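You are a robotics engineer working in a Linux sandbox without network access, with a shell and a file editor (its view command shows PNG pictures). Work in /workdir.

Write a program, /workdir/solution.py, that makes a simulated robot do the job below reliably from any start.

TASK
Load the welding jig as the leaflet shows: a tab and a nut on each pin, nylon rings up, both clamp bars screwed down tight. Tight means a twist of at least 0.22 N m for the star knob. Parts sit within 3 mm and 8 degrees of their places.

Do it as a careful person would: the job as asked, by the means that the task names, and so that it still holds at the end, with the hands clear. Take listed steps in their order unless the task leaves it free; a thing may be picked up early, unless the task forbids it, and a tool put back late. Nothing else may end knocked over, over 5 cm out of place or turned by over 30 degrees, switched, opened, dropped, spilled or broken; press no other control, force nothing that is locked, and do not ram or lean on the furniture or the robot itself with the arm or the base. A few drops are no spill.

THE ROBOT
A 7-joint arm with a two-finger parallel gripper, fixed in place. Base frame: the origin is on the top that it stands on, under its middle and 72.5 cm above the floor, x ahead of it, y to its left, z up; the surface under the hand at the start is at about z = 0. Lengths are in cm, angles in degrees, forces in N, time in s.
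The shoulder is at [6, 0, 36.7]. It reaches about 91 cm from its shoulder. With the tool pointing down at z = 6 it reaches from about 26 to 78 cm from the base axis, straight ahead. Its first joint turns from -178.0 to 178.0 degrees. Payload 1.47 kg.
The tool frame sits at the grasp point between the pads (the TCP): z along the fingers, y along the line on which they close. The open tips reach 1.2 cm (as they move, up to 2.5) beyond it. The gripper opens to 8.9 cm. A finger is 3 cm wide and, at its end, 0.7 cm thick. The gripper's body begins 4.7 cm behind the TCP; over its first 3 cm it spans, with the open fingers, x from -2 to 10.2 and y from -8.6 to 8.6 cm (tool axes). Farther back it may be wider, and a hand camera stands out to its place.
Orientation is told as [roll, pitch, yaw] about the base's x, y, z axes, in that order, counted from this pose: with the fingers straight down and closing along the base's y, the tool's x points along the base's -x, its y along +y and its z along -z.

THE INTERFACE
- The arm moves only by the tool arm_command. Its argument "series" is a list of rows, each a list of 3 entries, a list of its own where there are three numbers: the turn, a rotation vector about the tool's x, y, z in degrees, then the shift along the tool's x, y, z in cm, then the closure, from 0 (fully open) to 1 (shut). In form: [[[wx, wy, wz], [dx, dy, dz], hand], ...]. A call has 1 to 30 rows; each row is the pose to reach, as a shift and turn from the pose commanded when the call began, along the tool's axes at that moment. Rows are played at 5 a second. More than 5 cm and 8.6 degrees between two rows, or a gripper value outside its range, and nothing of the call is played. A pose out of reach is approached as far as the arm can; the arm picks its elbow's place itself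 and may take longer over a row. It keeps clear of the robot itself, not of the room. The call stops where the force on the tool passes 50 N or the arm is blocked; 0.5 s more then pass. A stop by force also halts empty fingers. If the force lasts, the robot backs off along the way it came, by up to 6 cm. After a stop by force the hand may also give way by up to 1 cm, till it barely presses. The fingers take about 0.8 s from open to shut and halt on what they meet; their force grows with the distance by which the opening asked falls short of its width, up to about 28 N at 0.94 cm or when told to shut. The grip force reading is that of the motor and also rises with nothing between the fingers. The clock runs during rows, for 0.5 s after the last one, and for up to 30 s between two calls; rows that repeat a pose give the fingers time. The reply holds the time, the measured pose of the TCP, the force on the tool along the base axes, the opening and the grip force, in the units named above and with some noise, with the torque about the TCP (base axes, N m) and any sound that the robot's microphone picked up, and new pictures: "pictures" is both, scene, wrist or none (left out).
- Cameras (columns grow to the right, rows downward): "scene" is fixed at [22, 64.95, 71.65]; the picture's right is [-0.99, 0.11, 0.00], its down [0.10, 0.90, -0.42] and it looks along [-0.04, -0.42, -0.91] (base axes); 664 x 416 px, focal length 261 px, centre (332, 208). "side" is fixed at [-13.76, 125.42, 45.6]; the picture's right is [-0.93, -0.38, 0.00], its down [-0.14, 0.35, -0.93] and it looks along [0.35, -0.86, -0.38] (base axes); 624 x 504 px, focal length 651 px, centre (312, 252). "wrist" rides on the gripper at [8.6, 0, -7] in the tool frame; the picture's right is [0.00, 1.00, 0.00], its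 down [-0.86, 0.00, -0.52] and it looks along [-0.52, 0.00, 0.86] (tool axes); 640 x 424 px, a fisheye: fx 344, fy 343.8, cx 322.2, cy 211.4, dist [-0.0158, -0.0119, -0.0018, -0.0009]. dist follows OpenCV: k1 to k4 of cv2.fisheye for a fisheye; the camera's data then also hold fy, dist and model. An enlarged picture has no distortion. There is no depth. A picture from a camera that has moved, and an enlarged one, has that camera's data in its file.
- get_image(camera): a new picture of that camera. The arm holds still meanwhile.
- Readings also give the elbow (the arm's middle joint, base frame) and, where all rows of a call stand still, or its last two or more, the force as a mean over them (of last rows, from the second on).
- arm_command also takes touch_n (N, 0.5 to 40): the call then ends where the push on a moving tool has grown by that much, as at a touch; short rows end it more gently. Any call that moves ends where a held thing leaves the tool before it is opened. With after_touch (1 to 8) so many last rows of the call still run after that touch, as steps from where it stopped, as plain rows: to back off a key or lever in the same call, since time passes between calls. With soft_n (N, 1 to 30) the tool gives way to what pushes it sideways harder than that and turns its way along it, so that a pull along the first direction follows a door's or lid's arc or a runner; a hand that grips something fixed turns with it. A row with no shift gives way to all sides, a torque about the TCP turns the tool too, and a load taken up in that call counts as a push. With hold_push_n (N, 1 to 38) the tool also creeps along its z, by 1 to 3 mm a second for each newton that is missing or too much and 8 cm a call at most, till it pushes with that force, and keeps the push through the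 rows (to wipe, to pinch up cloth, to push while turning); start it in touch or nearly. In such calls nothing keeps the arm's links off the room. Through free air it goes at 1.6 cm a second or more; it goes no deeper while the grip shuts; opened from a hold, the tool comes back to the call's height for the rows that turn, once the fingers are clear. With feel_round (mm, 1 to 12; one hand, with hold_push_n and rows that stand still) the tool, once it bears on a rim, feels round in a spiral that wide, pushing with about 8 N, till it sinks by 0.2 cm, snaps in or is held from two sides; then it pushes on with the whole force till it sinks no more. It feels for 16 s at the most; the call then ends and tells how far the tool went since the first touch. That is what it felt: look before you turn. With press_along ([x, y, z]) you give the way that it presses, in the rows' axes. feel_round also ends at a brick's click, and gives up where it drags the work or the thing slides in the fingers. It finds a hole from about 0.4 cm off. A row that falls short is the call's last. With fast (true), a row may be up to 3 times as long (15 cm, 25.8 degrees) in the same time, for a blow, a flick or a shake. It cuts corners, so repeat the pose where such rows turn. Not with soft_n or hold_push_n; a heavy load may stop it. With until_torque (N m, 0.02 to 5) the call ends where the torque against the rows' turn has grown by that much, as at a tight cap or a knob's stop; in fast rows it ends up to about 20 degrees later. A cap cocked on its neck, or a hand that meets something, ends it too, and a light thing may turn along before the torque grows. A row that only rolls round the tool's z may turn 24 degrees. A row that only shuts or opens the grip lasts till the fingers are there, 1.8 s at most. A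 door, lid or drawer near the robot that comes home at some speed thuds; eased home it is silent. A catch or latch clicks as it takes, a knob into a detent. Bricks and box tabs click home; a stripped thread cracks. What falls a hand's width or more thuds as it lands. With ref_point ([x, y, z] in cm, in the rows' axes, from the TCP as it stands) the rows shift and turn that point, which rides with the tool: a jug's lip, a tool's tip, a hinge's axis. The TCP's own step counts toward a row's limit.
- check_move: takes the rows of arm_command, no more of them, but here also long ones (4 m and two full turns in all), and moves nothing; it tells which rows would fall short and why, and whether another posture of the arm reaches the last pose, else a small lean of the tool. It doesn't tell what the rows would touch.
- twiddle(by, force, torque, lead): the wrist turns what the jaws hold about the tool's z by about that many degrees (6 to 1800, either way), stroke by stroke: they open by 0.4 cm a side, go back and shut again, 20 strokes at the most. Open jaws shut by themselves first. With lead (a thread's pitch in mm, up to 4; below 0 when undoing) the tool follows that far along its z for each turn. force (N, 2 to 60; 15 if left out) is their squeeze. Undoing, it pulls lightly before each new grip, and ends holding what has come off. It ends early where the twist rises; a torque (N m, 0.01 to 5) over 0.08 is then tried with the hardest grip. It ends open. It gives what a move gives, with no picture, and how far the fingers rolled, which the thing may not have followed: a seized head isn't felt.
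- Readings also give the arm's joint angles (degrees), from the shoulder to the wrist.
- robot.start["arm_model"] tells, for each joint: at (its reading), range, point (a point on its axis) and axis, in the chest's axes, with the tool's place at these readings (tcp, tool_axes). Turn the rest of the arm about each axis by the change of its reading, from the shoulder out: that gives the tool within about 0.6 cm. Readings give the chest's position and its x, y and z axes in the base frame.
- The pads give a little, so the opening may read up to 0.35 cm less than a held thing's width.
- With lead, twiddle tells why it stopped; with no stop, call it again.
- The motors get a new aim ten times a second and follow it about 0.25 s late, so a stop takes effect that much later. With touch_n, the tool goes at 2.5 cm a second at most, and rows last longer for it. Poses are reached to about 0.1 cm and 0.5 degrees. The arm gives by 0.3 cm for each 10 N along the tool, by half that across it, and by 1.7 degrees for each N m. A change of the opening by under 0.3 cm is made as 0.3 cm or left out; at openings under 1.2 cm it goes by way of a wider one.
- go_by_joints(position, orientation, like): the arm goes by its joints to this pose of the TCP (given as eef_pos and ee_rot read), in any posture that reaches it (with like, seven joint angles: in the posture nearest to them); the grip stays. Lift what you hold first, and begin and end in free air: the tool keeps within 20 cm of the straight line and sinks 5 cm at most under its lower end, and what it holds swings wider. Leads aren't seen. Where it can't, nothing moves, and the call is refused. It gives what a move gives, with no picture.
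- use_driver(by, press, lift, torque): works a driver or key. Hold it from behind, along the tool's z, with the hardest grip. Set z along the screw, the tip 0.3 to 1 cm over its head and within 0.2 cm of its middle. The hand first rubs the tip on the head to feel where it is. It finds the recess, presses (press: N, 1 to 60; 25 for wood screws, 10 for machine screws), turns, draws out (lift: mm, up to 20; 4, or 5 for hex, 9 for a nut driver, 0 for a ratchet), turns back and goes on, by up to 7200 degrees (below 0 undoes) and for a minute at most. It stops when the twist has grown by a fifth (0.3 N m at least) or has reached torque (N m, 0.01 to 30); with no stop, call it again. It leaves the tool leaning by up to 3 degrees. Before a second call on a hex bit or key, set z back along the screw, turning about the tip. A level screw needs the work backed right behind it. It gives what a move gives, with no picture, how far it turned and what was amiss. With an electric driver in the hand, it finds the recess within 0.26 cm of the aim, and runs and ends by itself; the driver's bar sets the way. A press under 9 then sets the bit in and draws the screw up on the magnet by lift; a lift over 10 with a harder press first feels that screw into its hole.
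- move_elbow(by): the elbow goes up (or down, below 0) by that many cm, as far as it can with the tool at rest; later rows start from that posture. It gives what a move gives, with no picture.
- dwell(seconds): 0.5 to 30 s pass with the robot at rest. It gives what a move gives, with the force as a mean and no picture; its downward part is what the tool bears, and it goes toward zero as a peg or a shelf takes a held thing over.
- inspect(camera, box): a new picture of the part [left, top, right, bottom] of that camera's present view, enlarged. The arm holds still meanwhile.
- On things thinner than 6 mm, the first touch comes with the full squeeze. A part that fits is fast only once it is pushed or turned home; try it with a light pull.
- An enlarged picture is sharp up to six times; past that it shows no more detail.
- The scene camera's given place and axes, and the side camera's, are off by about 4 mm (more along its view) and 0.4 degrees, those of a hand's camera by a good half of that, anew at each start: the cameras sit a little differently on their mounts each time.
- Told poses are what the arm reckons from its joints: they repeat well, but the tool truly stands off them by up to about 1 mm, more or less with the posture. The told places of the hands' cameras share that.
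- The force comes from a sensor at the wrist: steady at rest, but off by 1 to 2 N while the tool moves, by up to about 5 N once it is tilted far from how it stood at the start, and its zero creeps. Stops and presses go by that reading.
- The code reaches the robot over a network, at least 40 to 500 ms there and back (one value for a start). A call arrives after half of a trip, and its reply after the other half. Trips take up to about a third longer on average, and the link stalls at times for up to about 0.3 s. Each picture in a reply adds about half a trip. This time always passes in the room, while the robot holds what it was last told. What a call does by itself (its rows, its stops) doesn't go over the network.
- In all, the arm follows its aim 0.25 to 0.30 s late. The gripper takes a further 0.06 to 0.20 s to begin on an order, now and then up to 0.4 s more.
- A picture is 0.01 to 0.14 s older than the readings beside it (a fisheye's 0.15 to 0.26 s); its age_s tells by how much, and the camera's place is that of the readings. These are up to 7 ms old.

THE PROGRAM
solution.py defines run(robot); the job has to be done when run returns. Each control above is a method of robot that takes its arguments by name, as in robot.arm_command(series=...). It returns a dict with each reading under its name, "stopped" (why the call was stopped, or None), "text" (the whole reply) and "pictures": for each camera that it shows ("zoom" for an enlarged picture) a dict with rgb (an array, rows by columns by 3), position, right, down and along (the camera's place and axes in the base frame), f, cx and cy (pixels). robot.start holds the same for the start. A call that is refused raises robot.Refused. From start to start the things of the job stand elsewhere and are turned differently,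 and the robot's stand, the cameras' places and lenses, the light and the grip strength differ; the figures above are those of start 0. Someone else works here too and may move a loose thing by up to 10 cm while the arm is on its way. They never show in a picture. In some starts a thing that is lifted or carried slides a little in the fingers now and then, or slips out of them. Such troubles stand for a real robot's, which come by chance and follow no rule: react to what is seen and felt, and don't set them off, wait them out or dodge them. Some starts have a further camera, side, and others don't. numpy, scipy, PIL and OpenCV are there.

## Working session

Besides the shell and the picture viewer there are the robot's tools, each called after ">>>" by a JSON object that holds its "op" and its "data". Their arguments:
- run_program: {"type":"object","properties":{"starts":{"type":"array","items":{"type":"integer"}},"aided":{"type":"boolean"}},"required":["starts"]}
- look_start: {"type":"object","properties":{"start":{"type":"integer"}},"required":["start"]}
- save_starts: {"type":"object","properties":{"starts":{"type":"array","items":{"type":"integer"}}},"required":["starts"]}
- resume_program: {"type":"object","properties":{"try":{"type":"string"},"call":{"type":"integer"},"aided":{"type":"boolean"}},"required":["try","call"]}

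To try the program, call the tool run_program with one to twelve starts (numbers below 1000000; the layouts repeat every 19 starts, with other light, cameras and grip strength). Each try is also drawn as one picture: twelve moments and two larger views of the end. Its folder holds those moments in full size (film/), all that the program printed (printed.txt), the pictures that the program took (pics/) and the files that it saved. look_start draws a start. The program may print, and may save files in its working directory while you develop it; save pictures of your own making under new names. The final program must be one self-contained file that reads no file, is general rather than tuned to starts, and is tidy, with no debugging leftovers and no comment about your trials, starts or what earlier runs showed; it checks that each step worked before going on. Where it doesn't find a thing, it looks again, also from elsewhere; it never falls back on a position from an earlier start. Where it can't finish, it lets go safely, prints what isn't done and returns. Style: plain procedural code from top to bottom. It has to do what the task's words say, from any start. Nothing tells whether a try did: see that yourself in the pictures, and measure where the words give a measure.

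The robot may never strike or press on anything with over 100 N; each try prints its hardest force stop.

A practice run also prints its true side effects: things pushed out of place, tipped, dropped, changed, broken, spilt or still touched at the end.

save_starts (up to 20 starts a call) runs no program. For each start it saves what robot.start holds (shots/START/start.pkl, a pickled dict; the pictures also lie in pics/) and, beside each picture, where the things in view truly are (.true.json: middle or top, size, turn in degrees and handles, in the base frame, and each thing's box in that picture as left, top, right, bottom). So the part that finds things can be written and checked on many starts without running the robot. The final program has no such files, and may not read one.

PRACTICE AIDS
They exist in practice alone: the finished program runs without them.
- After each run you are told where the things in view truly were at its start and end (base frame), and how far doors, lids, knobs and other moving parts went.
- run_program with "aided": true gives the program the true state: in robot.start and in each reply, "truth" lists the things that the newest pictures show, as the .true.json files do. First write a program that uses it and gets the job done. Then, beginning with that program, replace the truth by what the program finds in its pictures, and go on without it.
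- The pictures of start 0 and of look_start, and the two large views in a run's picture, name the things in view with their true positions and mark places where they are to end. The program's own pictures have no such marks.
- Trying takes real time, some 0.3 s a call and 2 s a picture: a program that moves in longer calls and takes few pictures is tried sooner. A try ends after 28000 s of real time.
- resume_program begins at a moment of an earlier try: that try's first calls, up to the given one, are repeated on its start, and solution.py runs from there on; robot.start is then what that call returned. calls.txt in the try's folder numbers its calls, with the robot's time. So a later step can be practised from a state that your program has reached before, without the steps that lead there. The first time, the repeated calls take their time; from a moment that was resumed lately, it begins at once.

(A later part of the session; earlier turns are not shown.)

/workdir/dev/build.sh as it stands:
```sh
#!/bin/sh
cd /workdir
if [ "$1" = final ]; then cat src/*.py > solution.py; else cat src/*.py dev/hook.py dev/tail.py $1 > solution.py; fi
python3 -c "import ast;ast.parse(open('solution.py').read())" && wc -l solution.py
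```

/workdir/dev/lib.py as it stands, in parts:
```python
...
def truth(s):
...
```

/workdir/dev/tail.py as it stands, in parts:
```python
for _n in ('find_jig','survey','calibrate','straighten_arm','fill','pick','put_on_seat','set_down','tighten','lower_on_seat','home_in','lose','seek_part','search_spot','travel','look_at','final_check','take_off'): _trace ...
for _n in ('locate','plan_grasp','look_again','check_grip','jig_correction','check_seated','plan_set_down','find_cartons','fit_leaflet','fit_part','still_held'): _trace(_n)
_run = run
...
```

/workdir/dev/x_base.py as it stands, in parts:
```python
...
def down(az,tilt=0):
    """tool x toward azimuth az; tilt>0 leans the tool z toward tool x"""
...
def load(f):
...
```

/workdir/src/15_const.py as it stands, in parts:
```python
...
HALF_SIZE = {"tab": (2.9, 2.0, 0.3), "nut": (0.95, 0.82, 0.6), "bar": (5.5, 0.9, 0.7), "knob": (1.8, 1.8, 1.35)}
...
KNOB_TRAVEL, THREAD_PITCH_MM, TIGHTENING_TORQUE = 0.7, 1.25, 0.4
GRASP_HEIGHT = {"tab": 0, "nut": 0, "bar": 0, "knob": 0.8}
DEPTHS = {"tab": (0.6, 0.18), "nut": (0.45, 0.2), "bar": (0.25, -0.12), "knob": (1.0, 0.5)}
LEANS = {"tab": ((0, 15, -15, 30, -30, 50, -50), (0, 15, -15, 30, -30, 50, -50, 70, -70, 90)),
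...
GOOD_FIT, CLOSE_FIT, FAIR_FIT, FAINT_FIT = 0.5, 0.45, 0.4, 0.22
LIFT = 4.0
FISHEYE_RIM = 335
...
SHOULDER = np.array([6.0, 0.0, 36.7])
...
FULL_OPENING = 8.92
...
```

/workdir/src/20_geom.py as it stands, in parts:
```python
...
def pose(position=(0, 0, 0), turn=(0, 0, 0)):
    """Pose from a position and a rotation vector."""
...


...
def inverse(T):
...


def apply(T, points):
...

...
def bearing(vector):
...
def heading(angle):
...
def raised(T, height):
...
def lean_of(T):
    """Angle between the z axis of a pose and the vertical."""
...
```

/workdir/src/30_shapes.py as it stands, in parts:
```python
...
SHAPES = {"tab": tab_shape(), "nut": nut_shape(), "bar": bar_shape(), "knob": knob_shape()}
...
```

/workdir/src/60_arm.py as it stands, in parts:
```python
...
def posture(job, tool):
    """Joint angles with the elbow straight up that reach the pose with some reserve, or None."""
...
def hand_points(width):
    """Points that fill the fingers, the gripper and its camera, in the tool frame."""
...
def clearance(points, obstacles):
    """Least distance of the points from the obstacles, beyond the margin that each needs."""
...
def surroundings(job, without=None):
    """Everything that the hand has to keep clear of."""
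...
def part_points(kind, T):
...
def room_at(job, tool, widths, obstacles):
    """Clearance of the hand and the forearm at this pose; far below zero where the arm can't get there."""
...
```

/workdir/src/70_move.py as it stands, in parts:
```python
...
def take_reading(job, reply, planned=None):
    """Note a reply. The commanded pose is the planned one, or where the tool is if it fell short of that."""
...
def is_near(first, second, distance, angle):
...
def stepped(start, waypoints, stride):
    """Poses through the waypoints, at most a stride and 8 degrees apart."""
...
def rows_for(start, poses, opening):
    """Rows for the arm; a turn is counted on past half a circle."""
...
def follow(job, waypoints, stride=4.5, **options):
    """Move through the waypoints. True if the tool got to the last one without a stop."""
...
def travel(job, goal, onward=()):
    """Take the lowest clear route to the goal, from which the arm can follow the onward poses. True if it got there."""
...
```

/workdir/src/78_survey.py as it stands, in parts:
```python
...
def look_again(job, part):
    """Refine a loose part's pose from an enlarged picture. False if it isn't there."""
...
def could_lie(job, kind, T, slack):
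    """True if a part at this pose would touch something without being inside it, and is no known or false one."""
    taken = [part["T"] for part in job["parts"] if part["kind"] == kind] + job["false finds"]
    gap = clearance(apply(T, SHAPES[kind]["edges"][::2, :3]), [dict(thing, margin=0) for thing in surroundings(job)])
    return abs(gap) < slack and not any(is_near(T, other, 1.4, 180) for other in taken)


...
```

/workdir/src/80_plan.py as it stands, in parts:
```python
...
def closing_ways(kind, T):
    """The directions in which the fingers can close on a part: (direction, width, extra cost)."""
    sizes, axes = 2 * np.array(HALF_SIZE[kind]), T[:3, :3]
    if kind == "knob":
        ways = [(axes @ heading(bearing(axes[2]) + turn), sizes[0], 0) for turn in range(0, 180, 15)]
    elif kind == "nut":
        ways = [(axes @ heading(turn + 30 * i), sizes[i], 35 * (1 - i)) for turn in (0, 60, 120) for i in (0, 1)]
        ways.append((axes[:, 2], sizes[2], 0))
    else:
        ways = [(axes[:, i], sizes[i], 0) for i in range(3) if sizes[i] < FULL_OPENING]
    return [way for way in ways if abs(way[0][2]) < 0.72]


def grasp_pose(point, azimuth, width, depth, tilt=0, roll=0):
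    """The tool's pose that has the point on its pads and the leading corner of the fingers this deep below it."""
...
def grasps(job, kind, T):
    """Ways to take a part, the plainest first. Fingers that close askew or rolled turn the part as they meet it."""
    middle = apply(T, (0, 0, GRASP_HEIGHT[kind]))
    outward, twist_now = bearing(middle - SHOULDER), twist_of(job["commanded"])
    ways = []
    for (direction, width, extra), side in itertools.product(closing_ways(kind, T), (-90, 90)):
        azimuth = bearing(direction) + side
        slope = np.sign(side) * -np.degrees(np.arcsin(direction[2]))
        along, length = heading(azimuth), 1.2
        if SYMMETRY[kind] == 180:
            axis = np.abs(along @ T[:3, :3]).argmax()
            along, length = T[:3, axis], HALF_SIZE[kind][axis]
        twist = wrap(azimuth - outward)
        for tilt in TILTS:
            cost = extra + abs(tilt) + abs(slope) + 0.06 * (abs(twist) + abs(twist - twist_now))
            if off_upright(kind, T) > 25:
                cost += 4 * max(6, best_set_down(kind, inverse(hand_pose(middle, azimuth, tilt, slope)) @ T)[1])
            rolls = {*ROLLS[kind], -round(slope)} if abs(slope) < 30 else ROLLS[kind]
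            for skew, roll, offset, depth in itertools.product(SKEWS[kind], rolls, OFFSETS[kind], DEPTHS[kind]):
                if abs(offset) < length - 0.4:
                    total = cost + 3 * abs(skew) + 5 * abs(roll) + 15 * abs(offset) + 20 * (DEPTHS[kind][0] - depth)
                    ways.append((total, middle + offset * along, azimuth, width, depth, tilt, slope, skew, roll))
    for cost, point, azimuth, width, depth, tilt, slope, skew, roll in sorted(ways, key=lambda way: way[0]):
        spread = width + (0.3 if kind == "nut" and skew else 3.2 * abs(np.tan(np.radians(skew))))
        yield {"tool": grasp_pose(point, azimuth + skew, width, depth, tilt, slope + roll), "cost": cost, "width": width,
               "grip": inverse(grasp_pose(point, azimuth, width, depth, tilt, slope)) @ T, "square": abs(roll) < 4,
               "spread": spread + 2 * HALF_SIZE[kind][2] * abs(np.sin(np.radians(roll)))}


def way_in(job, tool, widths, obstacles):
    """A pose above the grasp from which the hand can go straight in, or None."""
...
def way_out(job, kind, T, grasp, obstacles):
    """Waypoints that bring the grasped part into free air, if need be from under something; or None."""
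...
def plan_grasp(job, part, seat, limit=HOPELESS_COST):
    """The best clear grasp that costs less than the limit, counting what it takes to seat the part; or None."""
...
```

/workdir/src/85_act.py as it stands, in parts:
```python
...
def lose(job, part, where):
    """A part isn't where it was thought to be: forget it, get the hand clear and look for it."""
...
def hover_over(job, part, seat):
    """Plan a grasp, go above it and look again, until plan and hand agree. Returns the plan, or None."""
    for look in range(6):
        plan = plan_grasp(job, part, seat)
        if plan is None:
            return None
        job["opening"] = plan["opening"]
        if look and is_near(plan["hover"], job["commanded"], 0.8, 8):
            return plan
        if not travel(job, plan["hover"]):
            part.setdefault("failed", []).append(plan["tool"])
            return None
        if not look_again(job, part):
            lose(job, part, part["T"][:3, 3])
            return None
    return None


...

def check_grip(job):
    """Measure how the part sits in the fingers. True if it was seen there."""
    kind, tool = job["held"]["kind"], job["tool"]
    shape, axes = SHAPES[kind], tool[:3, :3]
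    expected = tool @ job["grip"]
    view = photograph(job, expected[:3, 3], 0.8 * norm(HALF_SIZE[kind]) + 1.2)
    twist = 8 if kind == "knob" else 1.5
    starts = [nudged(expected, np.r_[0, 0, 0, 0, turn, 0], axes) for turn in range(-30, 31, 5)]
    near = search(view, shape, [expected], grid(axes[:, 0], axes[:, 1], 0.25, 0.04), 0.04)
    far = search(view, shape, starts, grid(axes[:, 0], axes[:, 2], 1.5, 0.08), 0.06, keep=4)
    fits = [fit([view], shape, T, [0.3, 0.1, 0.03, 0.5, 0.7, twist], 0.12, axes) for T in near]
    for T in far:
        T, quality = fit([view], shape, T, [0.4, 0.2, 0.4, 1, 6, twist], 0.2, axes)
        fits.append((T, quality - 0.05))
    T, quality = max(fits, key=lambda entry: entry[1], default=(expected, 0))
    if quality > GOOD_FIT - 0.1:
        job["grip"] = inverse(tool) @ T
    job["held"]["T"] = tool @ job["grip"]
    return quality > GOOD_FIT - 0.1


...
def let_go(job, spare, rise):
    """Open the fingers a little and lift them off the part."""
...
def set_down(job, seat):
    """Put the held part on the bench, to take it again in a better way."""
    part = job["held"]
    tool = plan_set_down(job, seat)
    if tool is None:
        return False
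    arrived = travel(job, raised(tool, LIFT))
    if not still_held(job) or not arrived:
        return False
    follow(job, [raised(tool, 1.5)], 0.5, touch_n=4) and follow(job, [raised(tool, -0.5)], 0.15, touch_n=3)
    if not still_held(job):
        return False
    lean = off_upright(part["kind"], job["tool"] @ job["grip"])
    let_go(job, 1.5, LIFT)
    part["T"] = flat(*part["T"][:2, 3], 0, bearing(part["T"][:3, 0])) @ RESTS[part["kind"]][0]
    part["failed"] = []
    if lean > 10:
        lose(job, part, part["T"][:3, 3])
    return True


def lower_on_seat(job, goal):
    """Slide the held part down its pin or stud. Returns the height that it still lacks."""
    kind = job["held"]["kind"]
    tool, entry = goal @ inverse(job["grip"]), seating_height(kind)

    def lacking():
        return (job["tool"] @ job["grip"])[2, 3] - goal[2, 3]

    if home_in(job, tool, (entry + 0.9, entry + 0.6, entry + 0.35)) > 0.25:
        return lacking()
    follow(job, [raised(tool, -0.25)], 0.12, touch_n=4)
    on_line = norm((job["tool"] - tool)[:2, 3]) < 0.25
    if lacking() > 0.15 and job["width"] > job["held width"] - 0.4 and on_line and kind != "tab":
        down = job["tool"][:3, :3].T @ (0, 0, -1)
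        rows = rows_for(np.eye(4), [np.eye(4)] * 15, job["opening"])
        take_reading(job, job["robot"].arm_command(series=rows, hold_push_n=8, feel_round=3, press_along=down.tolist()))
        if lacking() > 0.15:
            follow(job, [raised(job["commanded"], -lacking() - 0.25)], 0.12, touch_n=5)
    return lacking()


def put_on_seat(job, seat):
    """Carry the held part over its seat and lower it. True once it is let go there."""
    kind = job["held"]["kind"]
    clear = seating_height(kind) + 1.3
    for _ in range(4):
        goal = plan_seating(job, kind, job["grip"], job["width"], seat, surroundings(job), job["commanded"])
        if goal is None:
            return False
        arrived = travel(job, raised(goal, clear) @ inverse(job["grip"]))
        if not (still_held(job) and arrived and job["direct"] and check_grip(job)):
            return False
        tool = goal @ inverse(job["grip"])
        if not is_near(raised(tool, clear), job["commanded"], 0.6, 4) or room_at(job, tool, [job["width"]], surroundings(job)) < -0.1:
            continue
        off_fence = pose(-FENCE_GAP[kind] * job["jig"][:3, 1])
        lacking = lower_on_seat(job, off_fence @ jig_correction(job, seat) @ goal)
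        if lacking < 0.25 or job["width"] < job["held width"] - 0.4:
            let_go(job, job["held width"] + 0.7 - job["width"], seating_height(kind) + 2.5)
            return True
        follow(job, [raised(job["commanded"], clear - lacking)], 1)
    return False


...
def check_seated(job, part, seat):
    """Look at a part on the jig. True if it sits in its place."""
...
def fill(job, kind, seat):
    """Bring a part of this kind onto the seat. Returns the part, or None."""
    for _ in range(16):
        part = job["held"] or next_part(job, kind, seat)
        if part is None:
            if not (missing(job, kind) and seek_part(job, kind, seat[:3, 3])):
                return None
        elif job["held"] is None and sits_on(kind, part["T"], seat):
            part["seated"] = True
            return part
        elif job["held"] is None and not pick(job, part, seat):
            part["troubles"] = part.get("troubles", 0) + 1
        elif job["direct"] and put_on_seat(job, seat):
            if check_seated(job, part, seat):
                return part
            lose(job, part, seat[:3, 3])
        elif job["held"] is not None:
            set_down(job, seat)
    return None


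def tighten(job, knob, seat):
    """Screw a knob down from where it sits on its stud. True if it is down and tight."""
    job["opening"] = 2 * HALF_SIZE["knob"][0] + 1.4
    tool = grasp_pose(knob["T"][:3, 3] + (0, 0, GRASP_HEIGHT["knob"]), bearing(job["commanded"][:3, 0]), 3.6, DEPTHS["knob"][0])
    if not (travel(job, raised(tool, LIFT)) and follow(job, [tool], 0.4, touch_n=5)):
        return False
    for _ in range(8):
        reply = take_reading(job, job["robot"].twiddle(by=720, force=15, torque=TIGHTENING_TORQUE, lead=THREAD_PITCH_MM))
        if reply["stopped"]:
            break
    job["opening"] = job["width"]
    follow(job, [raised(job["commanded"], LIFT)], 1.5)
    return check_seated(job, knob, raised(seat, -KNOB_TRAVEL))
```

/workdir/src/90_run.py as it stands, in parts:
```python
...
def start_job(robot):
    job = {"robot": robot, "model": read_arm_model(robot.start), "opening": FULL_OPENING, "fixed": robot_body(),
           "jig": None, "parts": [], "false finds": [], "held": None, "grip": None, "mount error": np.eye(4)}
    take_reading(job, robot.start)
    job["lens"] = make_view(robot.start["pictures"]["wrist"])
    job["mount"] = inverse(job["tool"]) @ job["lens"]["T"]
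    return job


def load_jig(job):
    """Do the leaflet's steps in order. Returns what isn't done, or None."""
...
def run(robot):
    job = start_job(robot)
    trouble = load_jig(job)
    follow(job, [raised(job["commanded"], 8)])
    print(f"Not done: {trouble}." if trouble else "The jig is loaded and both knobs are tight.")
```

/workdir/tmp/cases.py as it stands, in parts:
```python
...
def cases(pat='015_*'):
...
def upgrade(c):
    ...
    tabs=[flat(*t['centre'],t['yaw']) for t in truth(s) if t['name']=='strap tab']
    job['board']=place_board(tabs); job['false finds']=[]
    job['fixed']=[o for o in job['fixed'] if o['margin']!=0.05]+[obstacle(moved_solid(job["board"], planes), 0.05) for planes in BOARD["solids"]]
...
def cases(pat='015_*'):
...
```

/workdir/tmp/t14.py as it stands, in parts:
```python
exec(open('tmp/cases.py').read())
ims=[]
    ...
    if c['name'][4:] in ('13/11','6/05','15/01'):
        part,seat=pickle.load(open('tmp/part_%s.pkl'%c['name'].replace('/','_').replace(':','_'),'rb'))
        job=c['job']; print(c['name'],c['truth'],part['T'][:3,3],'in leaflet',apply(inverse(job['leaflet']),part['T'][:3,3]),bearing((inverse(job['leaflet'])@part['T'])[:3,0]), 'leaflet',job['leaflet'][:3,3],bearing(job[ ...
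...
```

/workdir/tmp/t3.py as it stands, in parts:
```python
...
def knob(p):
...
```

View /workdir/tmp/a.png

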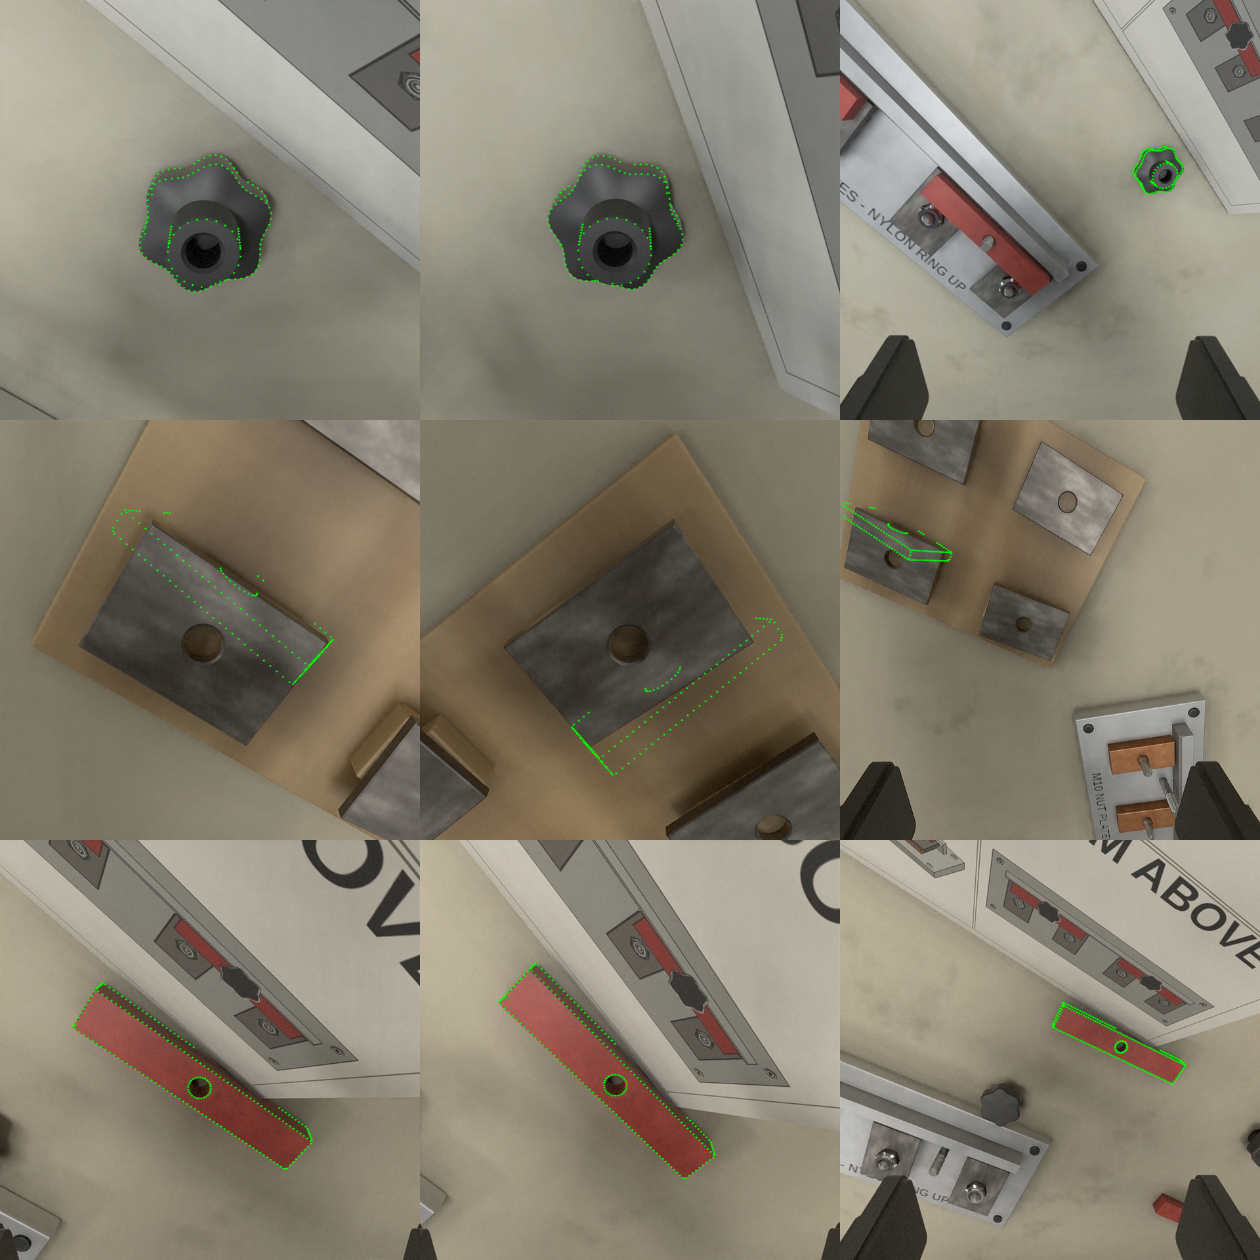

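```bash
cd /workdir && cat > tmp/t15.py <<'E'
exec(open('tmp/cases.py').read())
import collections
for c in cases():
    if c['name'][4:] in ('13/11','6/05'):
        part,seat=pickle.load(open('tmp/part_%s.pkl'%c['name'].replace('/','_').replace(':','_'),'rb'))
        job=c['job']; kind=part['kind']; T=part['T']; obs=surroundings(job,part)
        print(c['name'],[ (i,round(clearance(part_points(kind,T),[o]),2),o['margin']) for i,o in enumerate(obs) if clearance(part_points(kind,T),[o])<3])
        print([t for t in truth(int(c['dir'].split('start')[1])) if t['name']=='leaflet'], job['leaflet'][:3,3], apply(job['leaflet'],(0,8,0)))
        C=collections.Counter()
        for g in grasps(job,kind,T):
            if g['cost']>600: break
            P=np.vstack([apply(g['tool'],hand_points(round(w,1))) for w in (g['width'],g['spread']+0.8)])
            r=[clearance(P,[o]) for o in obs]
            if min(r)<0: C['hit%d'%np.argmin(r)]+=1; continue
            if posture(job,g['tool']) is None: C['posture']+=1; continue
            g['hover']=way_in(job,g['tool'],(g['spread']+0.8,g['width']),obs)
            if g['hover'] is None: C['in']+=1; continue
            C['out' if way_out(job,kind,T,g,obs) is None else 'ok']+=1
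        print(C)
E
timeout 400 python3 tmp/t15.py
```

```text
015:13/11 [(4, np.float64(0.55), 0.35), (12, np.float64(-0.05), 0.05)]
[{'name': 'leaflet', 'centre': [67.3, -5.4, 13.3], 'size': [42.0, 19.3, 26.5], 'yaw': -137.0, 'tilt': 0, 'foot_top_z': [0.0, 26.5], 'box': [73, 78, 268, 221]}] [60.47  1.49  0.  ] [65.98 -4.31  0.  ]
Counter({'hit4': 4733, 'hit12': 2676, 'hit13': 38, 'hit14': 31, 'hit40': 25, 'hit21': 8, 'hit24': 1})
015:6/05 [(4, np.float64(-0.35), 0.35), (12, np.float64(-0.05), 0.05)]
[{'name': 'leaflet', 'centre': [61.2, -14.0, 13.3], 'size': [42.0, 19.3, 26.5], 'yaw': -141.0, 'tilt': 0, 'foot_top_z': [0.0, 26.5], 'box': [519, 352, 664, 416]}] [55.16 -6.6   0.  ] [ 60.24 -12.78   0.  ]
Counter({'hit4': 10694, 'hit12': 955, 'hit5': 46, 'hit25': 43, 'hit32': 14, 'hit33': 4, 'posture': 3, 'hit26': 1})
```

```bash
cd /workdir && python3 - <<'E'
def sub(p,*pairs):
    s=open(p).read()
    for a,b in zip(pairs[::2],pairs[1::2]):
        assert a in s,(p,a)
        s=s.replace(a,b)
    open(p,'w').write(s)
sub('src/15_const.py',
'''GRASP_HEIGHT = {"tab": 0, "nut": 0, "bar": 0, "knob": 0.8}
''','''STAR_HEIGHT, HUB_HEIGHT, HUB_WIDTH = 0.8, -1.0, 1.77
''',
'"knob": (1.0, 0.5)}','"knob": (1.0, 0.5, 0.3)}',
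'LIFT = 4.0','LIFT, DRAG = 4.0, 4.0')
sub('src/80_plan.py',
'''    """The directions in which the fingers can close on a part: (direction, width, extra cost)."""
    sizes, axes = 2 * np.array(HALF_SIZE[kind]), T[:3, :3]
    if kind == "knob":
        ways = [(axes @ heading(bearing(axes[2]) + turn), sizes[0], 0) for turn in range(0, 180, 15)]
    elif kind == "nut":
        ways = [(axes @ heading(turn + 30 * i), sizes[i], 35 * (1 - i)) for turn in (0, 60, 120) for i in (0, 1)]
        ways.append((axes[:, 2], sizes[2], 0))
    else:
        ways = [(axes[:, i], sizes[i], 0) for i in range(3) if sizes[i] < FULL_OPENING]
    return [way for way in ways if abs(way[0][2]) < 0.72]
''','''    """The point at which to take a part, and the ways to close on it there: (direction, width, extra cost)."""
    sizes, axes, height = 2 * np.array(HALF_SIZE[kind]), T[:3, :3], 0
    if kind == "knob":
        height, width = (HUB_HEIGHT, HUB_WIDTH) if lean_of(T) > 150 else (STAR_HEIGHT, sizes[0])
        ways = [(axes @ heading(bearing(axes[2]) + turn), width, 0) for turn in range(0, 180, 15)]
    elif kind == "nut":
        ways = [(axes @ heading(turn + 30 * i), sizes[i], 35 * (1 - i)) for turn in (0, 60, 120) for i in (0, 1)]
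        ways.append((axes[:, 2], sizes[2], 0))
    else:
        ways = [(axes[:, i], sizes[i], 0) for i in range(3) if sizes[i] < FULL_OPENING]
    return apply(T, (0, 0, height)), [way for way in ways if abs(way[0][2]) < 0.72]
''',
'''    middle = apply(T, (0, 0, GRASP_HEIGHT[kind]))
''','''    middle, closings = closing_ways(kind, T)
''',
'itertools.product(closing_ways(kind, T), (-90, 90))','itertools.product(closings, (-90, 90))')
open('src/80_plan.py','a').write('''def plan_drag(job, part):
    """A pose with the shut fingertips on a part's top, and a shift that slides it toward more room; or None."""
    obstacles, points = surroundings(job, part), part_points(part["kind"], part["T"])
    things = [thing for thing in obstacles if thing["planes"][:, :2].any()]
    top, tight = np.r_[part["T"][:2, 3], points[:, 2].max()], min(0, clearance(points, things)) - 0.03
    shifts = [DRAG * heading(angle) for angle in range(0, 360, 20)]
    shifts = [shift for shift in shifts if all(clearance(points + share * shift, things) >= tight for share in (0.1, 0.3, 0.6, 1))]
    for shift in sorted(shifts, key=lambda shift: -clearance(points + shift, things))[:5]:
        for tilt, twist in itertools.product((0, 15, -15, 30, -28, 45), (0, 30, -30, 60, -60, 90, -90, 120, -120)):
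            tool = grasp_pose(top, bearing(top - SHOULDER) + twist, 0, 0, tilt)
            if all(room_at(job, raised(T, height), [0], obstacles) >= 0 for T in (tool, pose(shift) @ tool) for height in (0, LIFT)):
                return tool, shift
    return None


''')
sub('src/78_survey.py',
'''    """True if a part at this pose would touch something without being inside it, and is no known or false one."""
    taken = [part["T"] for part in job["parts"] if part["kind"] == kind] + job["false finds"]
    gap = clearance(apply(T, SHAPES[kind]["edges"][::2, :3]), [dict(thing, margin=0) for thing in surroundings(job)])
    return abs(gap) < slack and not any(is_near(T, other, 1.4, 180) for other in taken)
''','''    """True if a part at this pose would touch something without being inside it, and is no known or oft-missed one."""
    known = any(is_near(T, part["T"], 1.4, 180) for part in job["parts"] if part["kind"] == kind)
    misses = sum(is_near(T, other, 1.4, 180) for other in job["misses"])
    gap = clearance(apply(T, SHAPES[kind]["edges"][::2, :3]), [dict(thing, margin=0) for thing in surroundings(job)])
    return abs(gap) < slack and not known and misses < 3
''')
sub('src/90_run.py','"false finds": []','"misses": []')
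sub('src/85_act.py',
'''        if not travel(job, plan["hover"]):''','''        if not travel(job, plan["hover"], [plan["tool"]] + plan["exit"]):''',
'''        if not look_again(job, part):
            lose(''','''        if not look_again(job, part):
            job["misses"].append(part["T"])
            lose(''',
'''    arrived = travel(job, raised(tool, LIFT))''','''    arrived = travel(job, raised(tool, LIFT), [tool])''',
'''        arrived = travel(job, raised(goal, clear) @ inverse(job["grip"]))
''','''        tool = goal @ inverse(job["grip"])
        arrived = travel(job, raised(tool, clear), [tool])
''',
'''def check_grip(job):''','''def dislodge(job, part):
    """Drag a part that can't be taken where it lies into the open, if that can be done, and locate it anew."""
    plan, place = plan_drag(job, part), part["T"][:3, 3]
    job["misses"].append(part["T"])
    if plan is not None:
        tool, shift = plan
        job["opening"] = 0
        if travel(job, raised(tool, LIFT), [tool, pose(shift) @ tool]) and not follow(job, [raised(tool, -1.5)], 0.3, touch_n=3):
            here = job["commanded"]
            rows = rows_for(here, [here] * 3 + stepped(here, [pose(shift) @ here], 0.3), 0)
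            take_reading(job, job["robot"].arm_command(series=rows, hold_push_n=6, press_along=downward(job)))
            place = place + shift
    lose(job, part, place)


def downward(job):
    return (job["commanded"][:3, :3].T @ (0, 0, -1)).tolist()


def check_grip(job):''',
'''        down = job["tool"][:3, :3].T @ (0, 0, -1)
''','',
'press_along=down.tolist()','press_along=downward(job)',
'''    for _ in range(16):
        part = job''','''    for _ in range(24):
        part = job''',
'''            part["troubles"] = part.get("troubles", 0) + 1
''','''            part["troubles"] = part.get("troubles", 0) + 1
            if part["troubles"] >= 3 and any(part is other for other in job["parts"]):
                dislodge(job, part)
''')
s=open('src/85_act.py').read(); a=s.index('def tighten')
s=s[:a]+'''def screw_down(job, knob):
    """Take a knob that sits on its stud and turn it. True if the twist rose to the tightening torque."""
    star, width = apply(knob["T"], (0, 0, STAR_HEIGHT)), 2 * HALF_SIZE["knob"][0]
    job["opening"] = width + 1.4
    for turn in (0, 30, -30, 60, -60, 90, -90, 135, -135):
        tool = grasp_pose(star, bearing(job["commanded"][:3, 0]) + turn, width, DEPTHS["knob"][0])
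        if posture(job, tool) is not None and travel(job, raised(tool, LIFT), [tool]):
            break
    else:
        return False
    tight = False
    if follow(job, [tool], 0.4, touch_n=5):
        for _ in range(8):
            reply = take_reading(job, job["robot"].twiddle(by=720, force=15, torque=TIGHTENING_TORQUE, lead=THREAD_PITCH_MM))
            if reply["stopped"]:
                tight = "rose to the torque" in reply["stopped"]
                break
        knob["T"] = raised(knob["T"], job["tool"][2, 3] - tool[2, 3])
        job["opening"] = job["width"]
    follow(job, [raised(job["commanded"], LIFT)], 1.5)
    return tight


def tighten(job, knob, seat):
    """True once a knob is tight and is seen to be down on its bar."""
    return any(screw_down(job, knob) and check_seated(job, knob, raised(seat, -KNOB_TRAVEL)) for _ in range(3))


def stand_clear(job):
    """Put down whatever is still held, and lift the hand away."""
    if job["held"] is not None:
        set_down(job, job["tool"])
    if job["held"] is not None:
        follow(job, [raised(job["commanded"], -job["tool"][2, 3])], 0.4, touch_n=4)
        let_go(job, 1.0, LIFT)
    follow(job, [raised(job["commanded"], 8)], 1.5, touch_n=10)


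'''
open('src/85_act.py','w').write(s)
sub('src/90_run.py','''    trouble = load_jig(job)
    follow(job, [raised(job["commanded"], 8)])
''','''    try:
        trouble = load_jig(job)
    except robot.Refused as refusal:
        trouble = f"the jig isn't fully loaded, as the robot refused a move ({refusal})"
    stand_clear(job)
''')
sub('dev/tail.py',"'final_check','take_off'","'find_leaflet','dislodge','screw_down'","'find_cartons',","'find_cartons','plan_drag','place_board',")
sub('tmp/cases.py',"job['false finds']=[]","job['misses']=[]")
E
tail -c 600 src/80_plan.py | head -3; grep -n "^def plan_drag" -B4 src/80_plan.py
cat > tmp/t15.py <<'E'
exec(open('tmp/cases.py').read())
class R:
    Refused=Exception
    def check_move(self,**k): return {'text':'ok'}
for c in cases():
    part,seat=pickle.load(open('tmp/part_%s.pkl'%c['name'].replace('/','_').replace(':','_'),'rb'))
    job=c['job']; job['robot']=R(); t0=time.time(); D=plan_drag(job,part)
    print(c['name'],part['kind'],D and (round(180-lean_of(D[0])),D[1]),'%.1f'%(time.time()-t0))
    if c['name'][4:] in ('13/11',):
        P=plan_grasp(job,part,seat); print(P and (P['cost'],180-lean_of(P['tool'])))
E
timeout 400 python3 tmp/t15.py | awk '{printf "%s; ", $0}'
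```

```text
ifts = [shift for shift in shifts if all(clearance(points + share * shift, things) >= tight for share in (0.1, 0.3, 0.6, 1))]
    for shift in sorted(shifts, key=lambda shift: -clearance(points + shift, things))[:5]:
        for tilt, twist in itertools.product((0, 15, -15, 30, -28, 45), (0, 30, -30, 60, -60, 90, -90, 120, -120)):
170-            return tool
171-    return places[0] if places else None
172-
173-
174:def plan_drag(job, part):
015:12/01 nut (0, array([-2.  ,  3.46,  0.  ])) 0.0; 015:12/02 nut (0, array([-0.69,  3.94,  0.  ])) 0.0; 015:12/03 nut (0, array([-4.,  0.,  0.])) 0.0; 015:12/04 nut (0, array([-3.06,  2.57,  0.  ])) 0.0; 015:13/01 tab (0, array([ 3.76, -1.37,  0.  ])) 0.0; 015:13/02 tab (0, array([-3.06,  2.57,  0.  ])) 0.0; 015:13/03 tab (0, array([-2.  ,  3.46,  0.  ])) 0.0; 015:13/04 nut (0, array([-3.06,  2.57,  0.  ])) 0.0; 015:13/05 nut (0, array([-3.76, -1.37,  0.  ])) 0.0; 015:13/06 nut (0, array([-3.06,  2.57,  0.  ])) 0.0; 015:13/07 nut (0, array([0.69, 3.94, 0.  ])) 0.0; 015:13/08 nut (0, array([-0.69,  3.94,  0.  ])) 0.0; 015:13/09 bar (0, array([-0.69,  3.94,  0.  ])) 0.0; 015:13/10 bar (15, array([-3.06,  2.57,  0.  ])) 0.1; 015:13/11 knob (0, array([-0.69,  3.94,  0.  ])) 0.0; (np.float64(406.2520359422403), np.float64(39.99999999999997)); 015:14/01 tab None 0.0; 015:14/02 tab (0, array([-3.76, -1.37,  0.  ])) 0.0; 015:14/03 nut (15, array([-0.69, -3.94,  0.  ])) 0.0; 015:14/04 nut (0, array([-2.  ,  3.46,  0.  ])) 0.0; 015:14/05 nut (0, array([-2.  , -3.46,  0.  ])) 0.0; 015:14/06 nut None 0.0; 015:14/07 bar (0, array([-3.06, -2.57,  0.  ])) 0.0; 015:14/08 bar (0, array([ 0.69, -3.94,  0.  ])) 0.0; 015:15/01 tab (15, array([-3.06,  2.57,  0.  ])) 0.1; 015:15/02 tab (0, array([-2.  , -3.46,  0.  ])) 0.0; 015:16/01 tab (0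, array([-0.69,  3.94,  0.  ])) 0.0; 015:16/02 tab (15, array([-0.69, -3.94,  0.  ])) 0.1; 015:16/03 tab (30, array([-0.69,  3.94,  0.  ])) 0.2; 015:17/01 tab None 0.0; 015:6/01 nut None 0.0; 015:6/02 nut (0, array([-0.69,  3.94,  0.  ])) 0.0; 015:6/03 nut (0, array([3.06, 2.57, 0.  ])) 0.0; 015:6/04 nut (0, array([-3.06, -2.57,  0.  ])) 0.0; 015:6/05 bar (45, array([-3.76,  1.37,  0.  ])) 0.1; 
```

```bash
cd /workdir && python3 - <<'E'
p='src/80_plan.py'; s=open(p).read()
s=s.replace('''    """A pose with the shut fingertips on a part's top, and a shift that slides it toward more room; or None."""
    obstacles, points = surroundings(job, part), part_points(part["kind"], part["T"])
''','''    """A pose with the shut fingertips on top of a part on the bench, and a shift toward more room; or None."""
    obstacles, points = surroundings(job, part), part_points(part["kind"], part["T"])
    if points[:, 2].min() > 0.4:
        return None
''')
open(p,'w').write(s)
E
dev/build.sh; python3 -m pyflakes solution.py 2>/dev/null | head
```

```text
1764 solution.py
```

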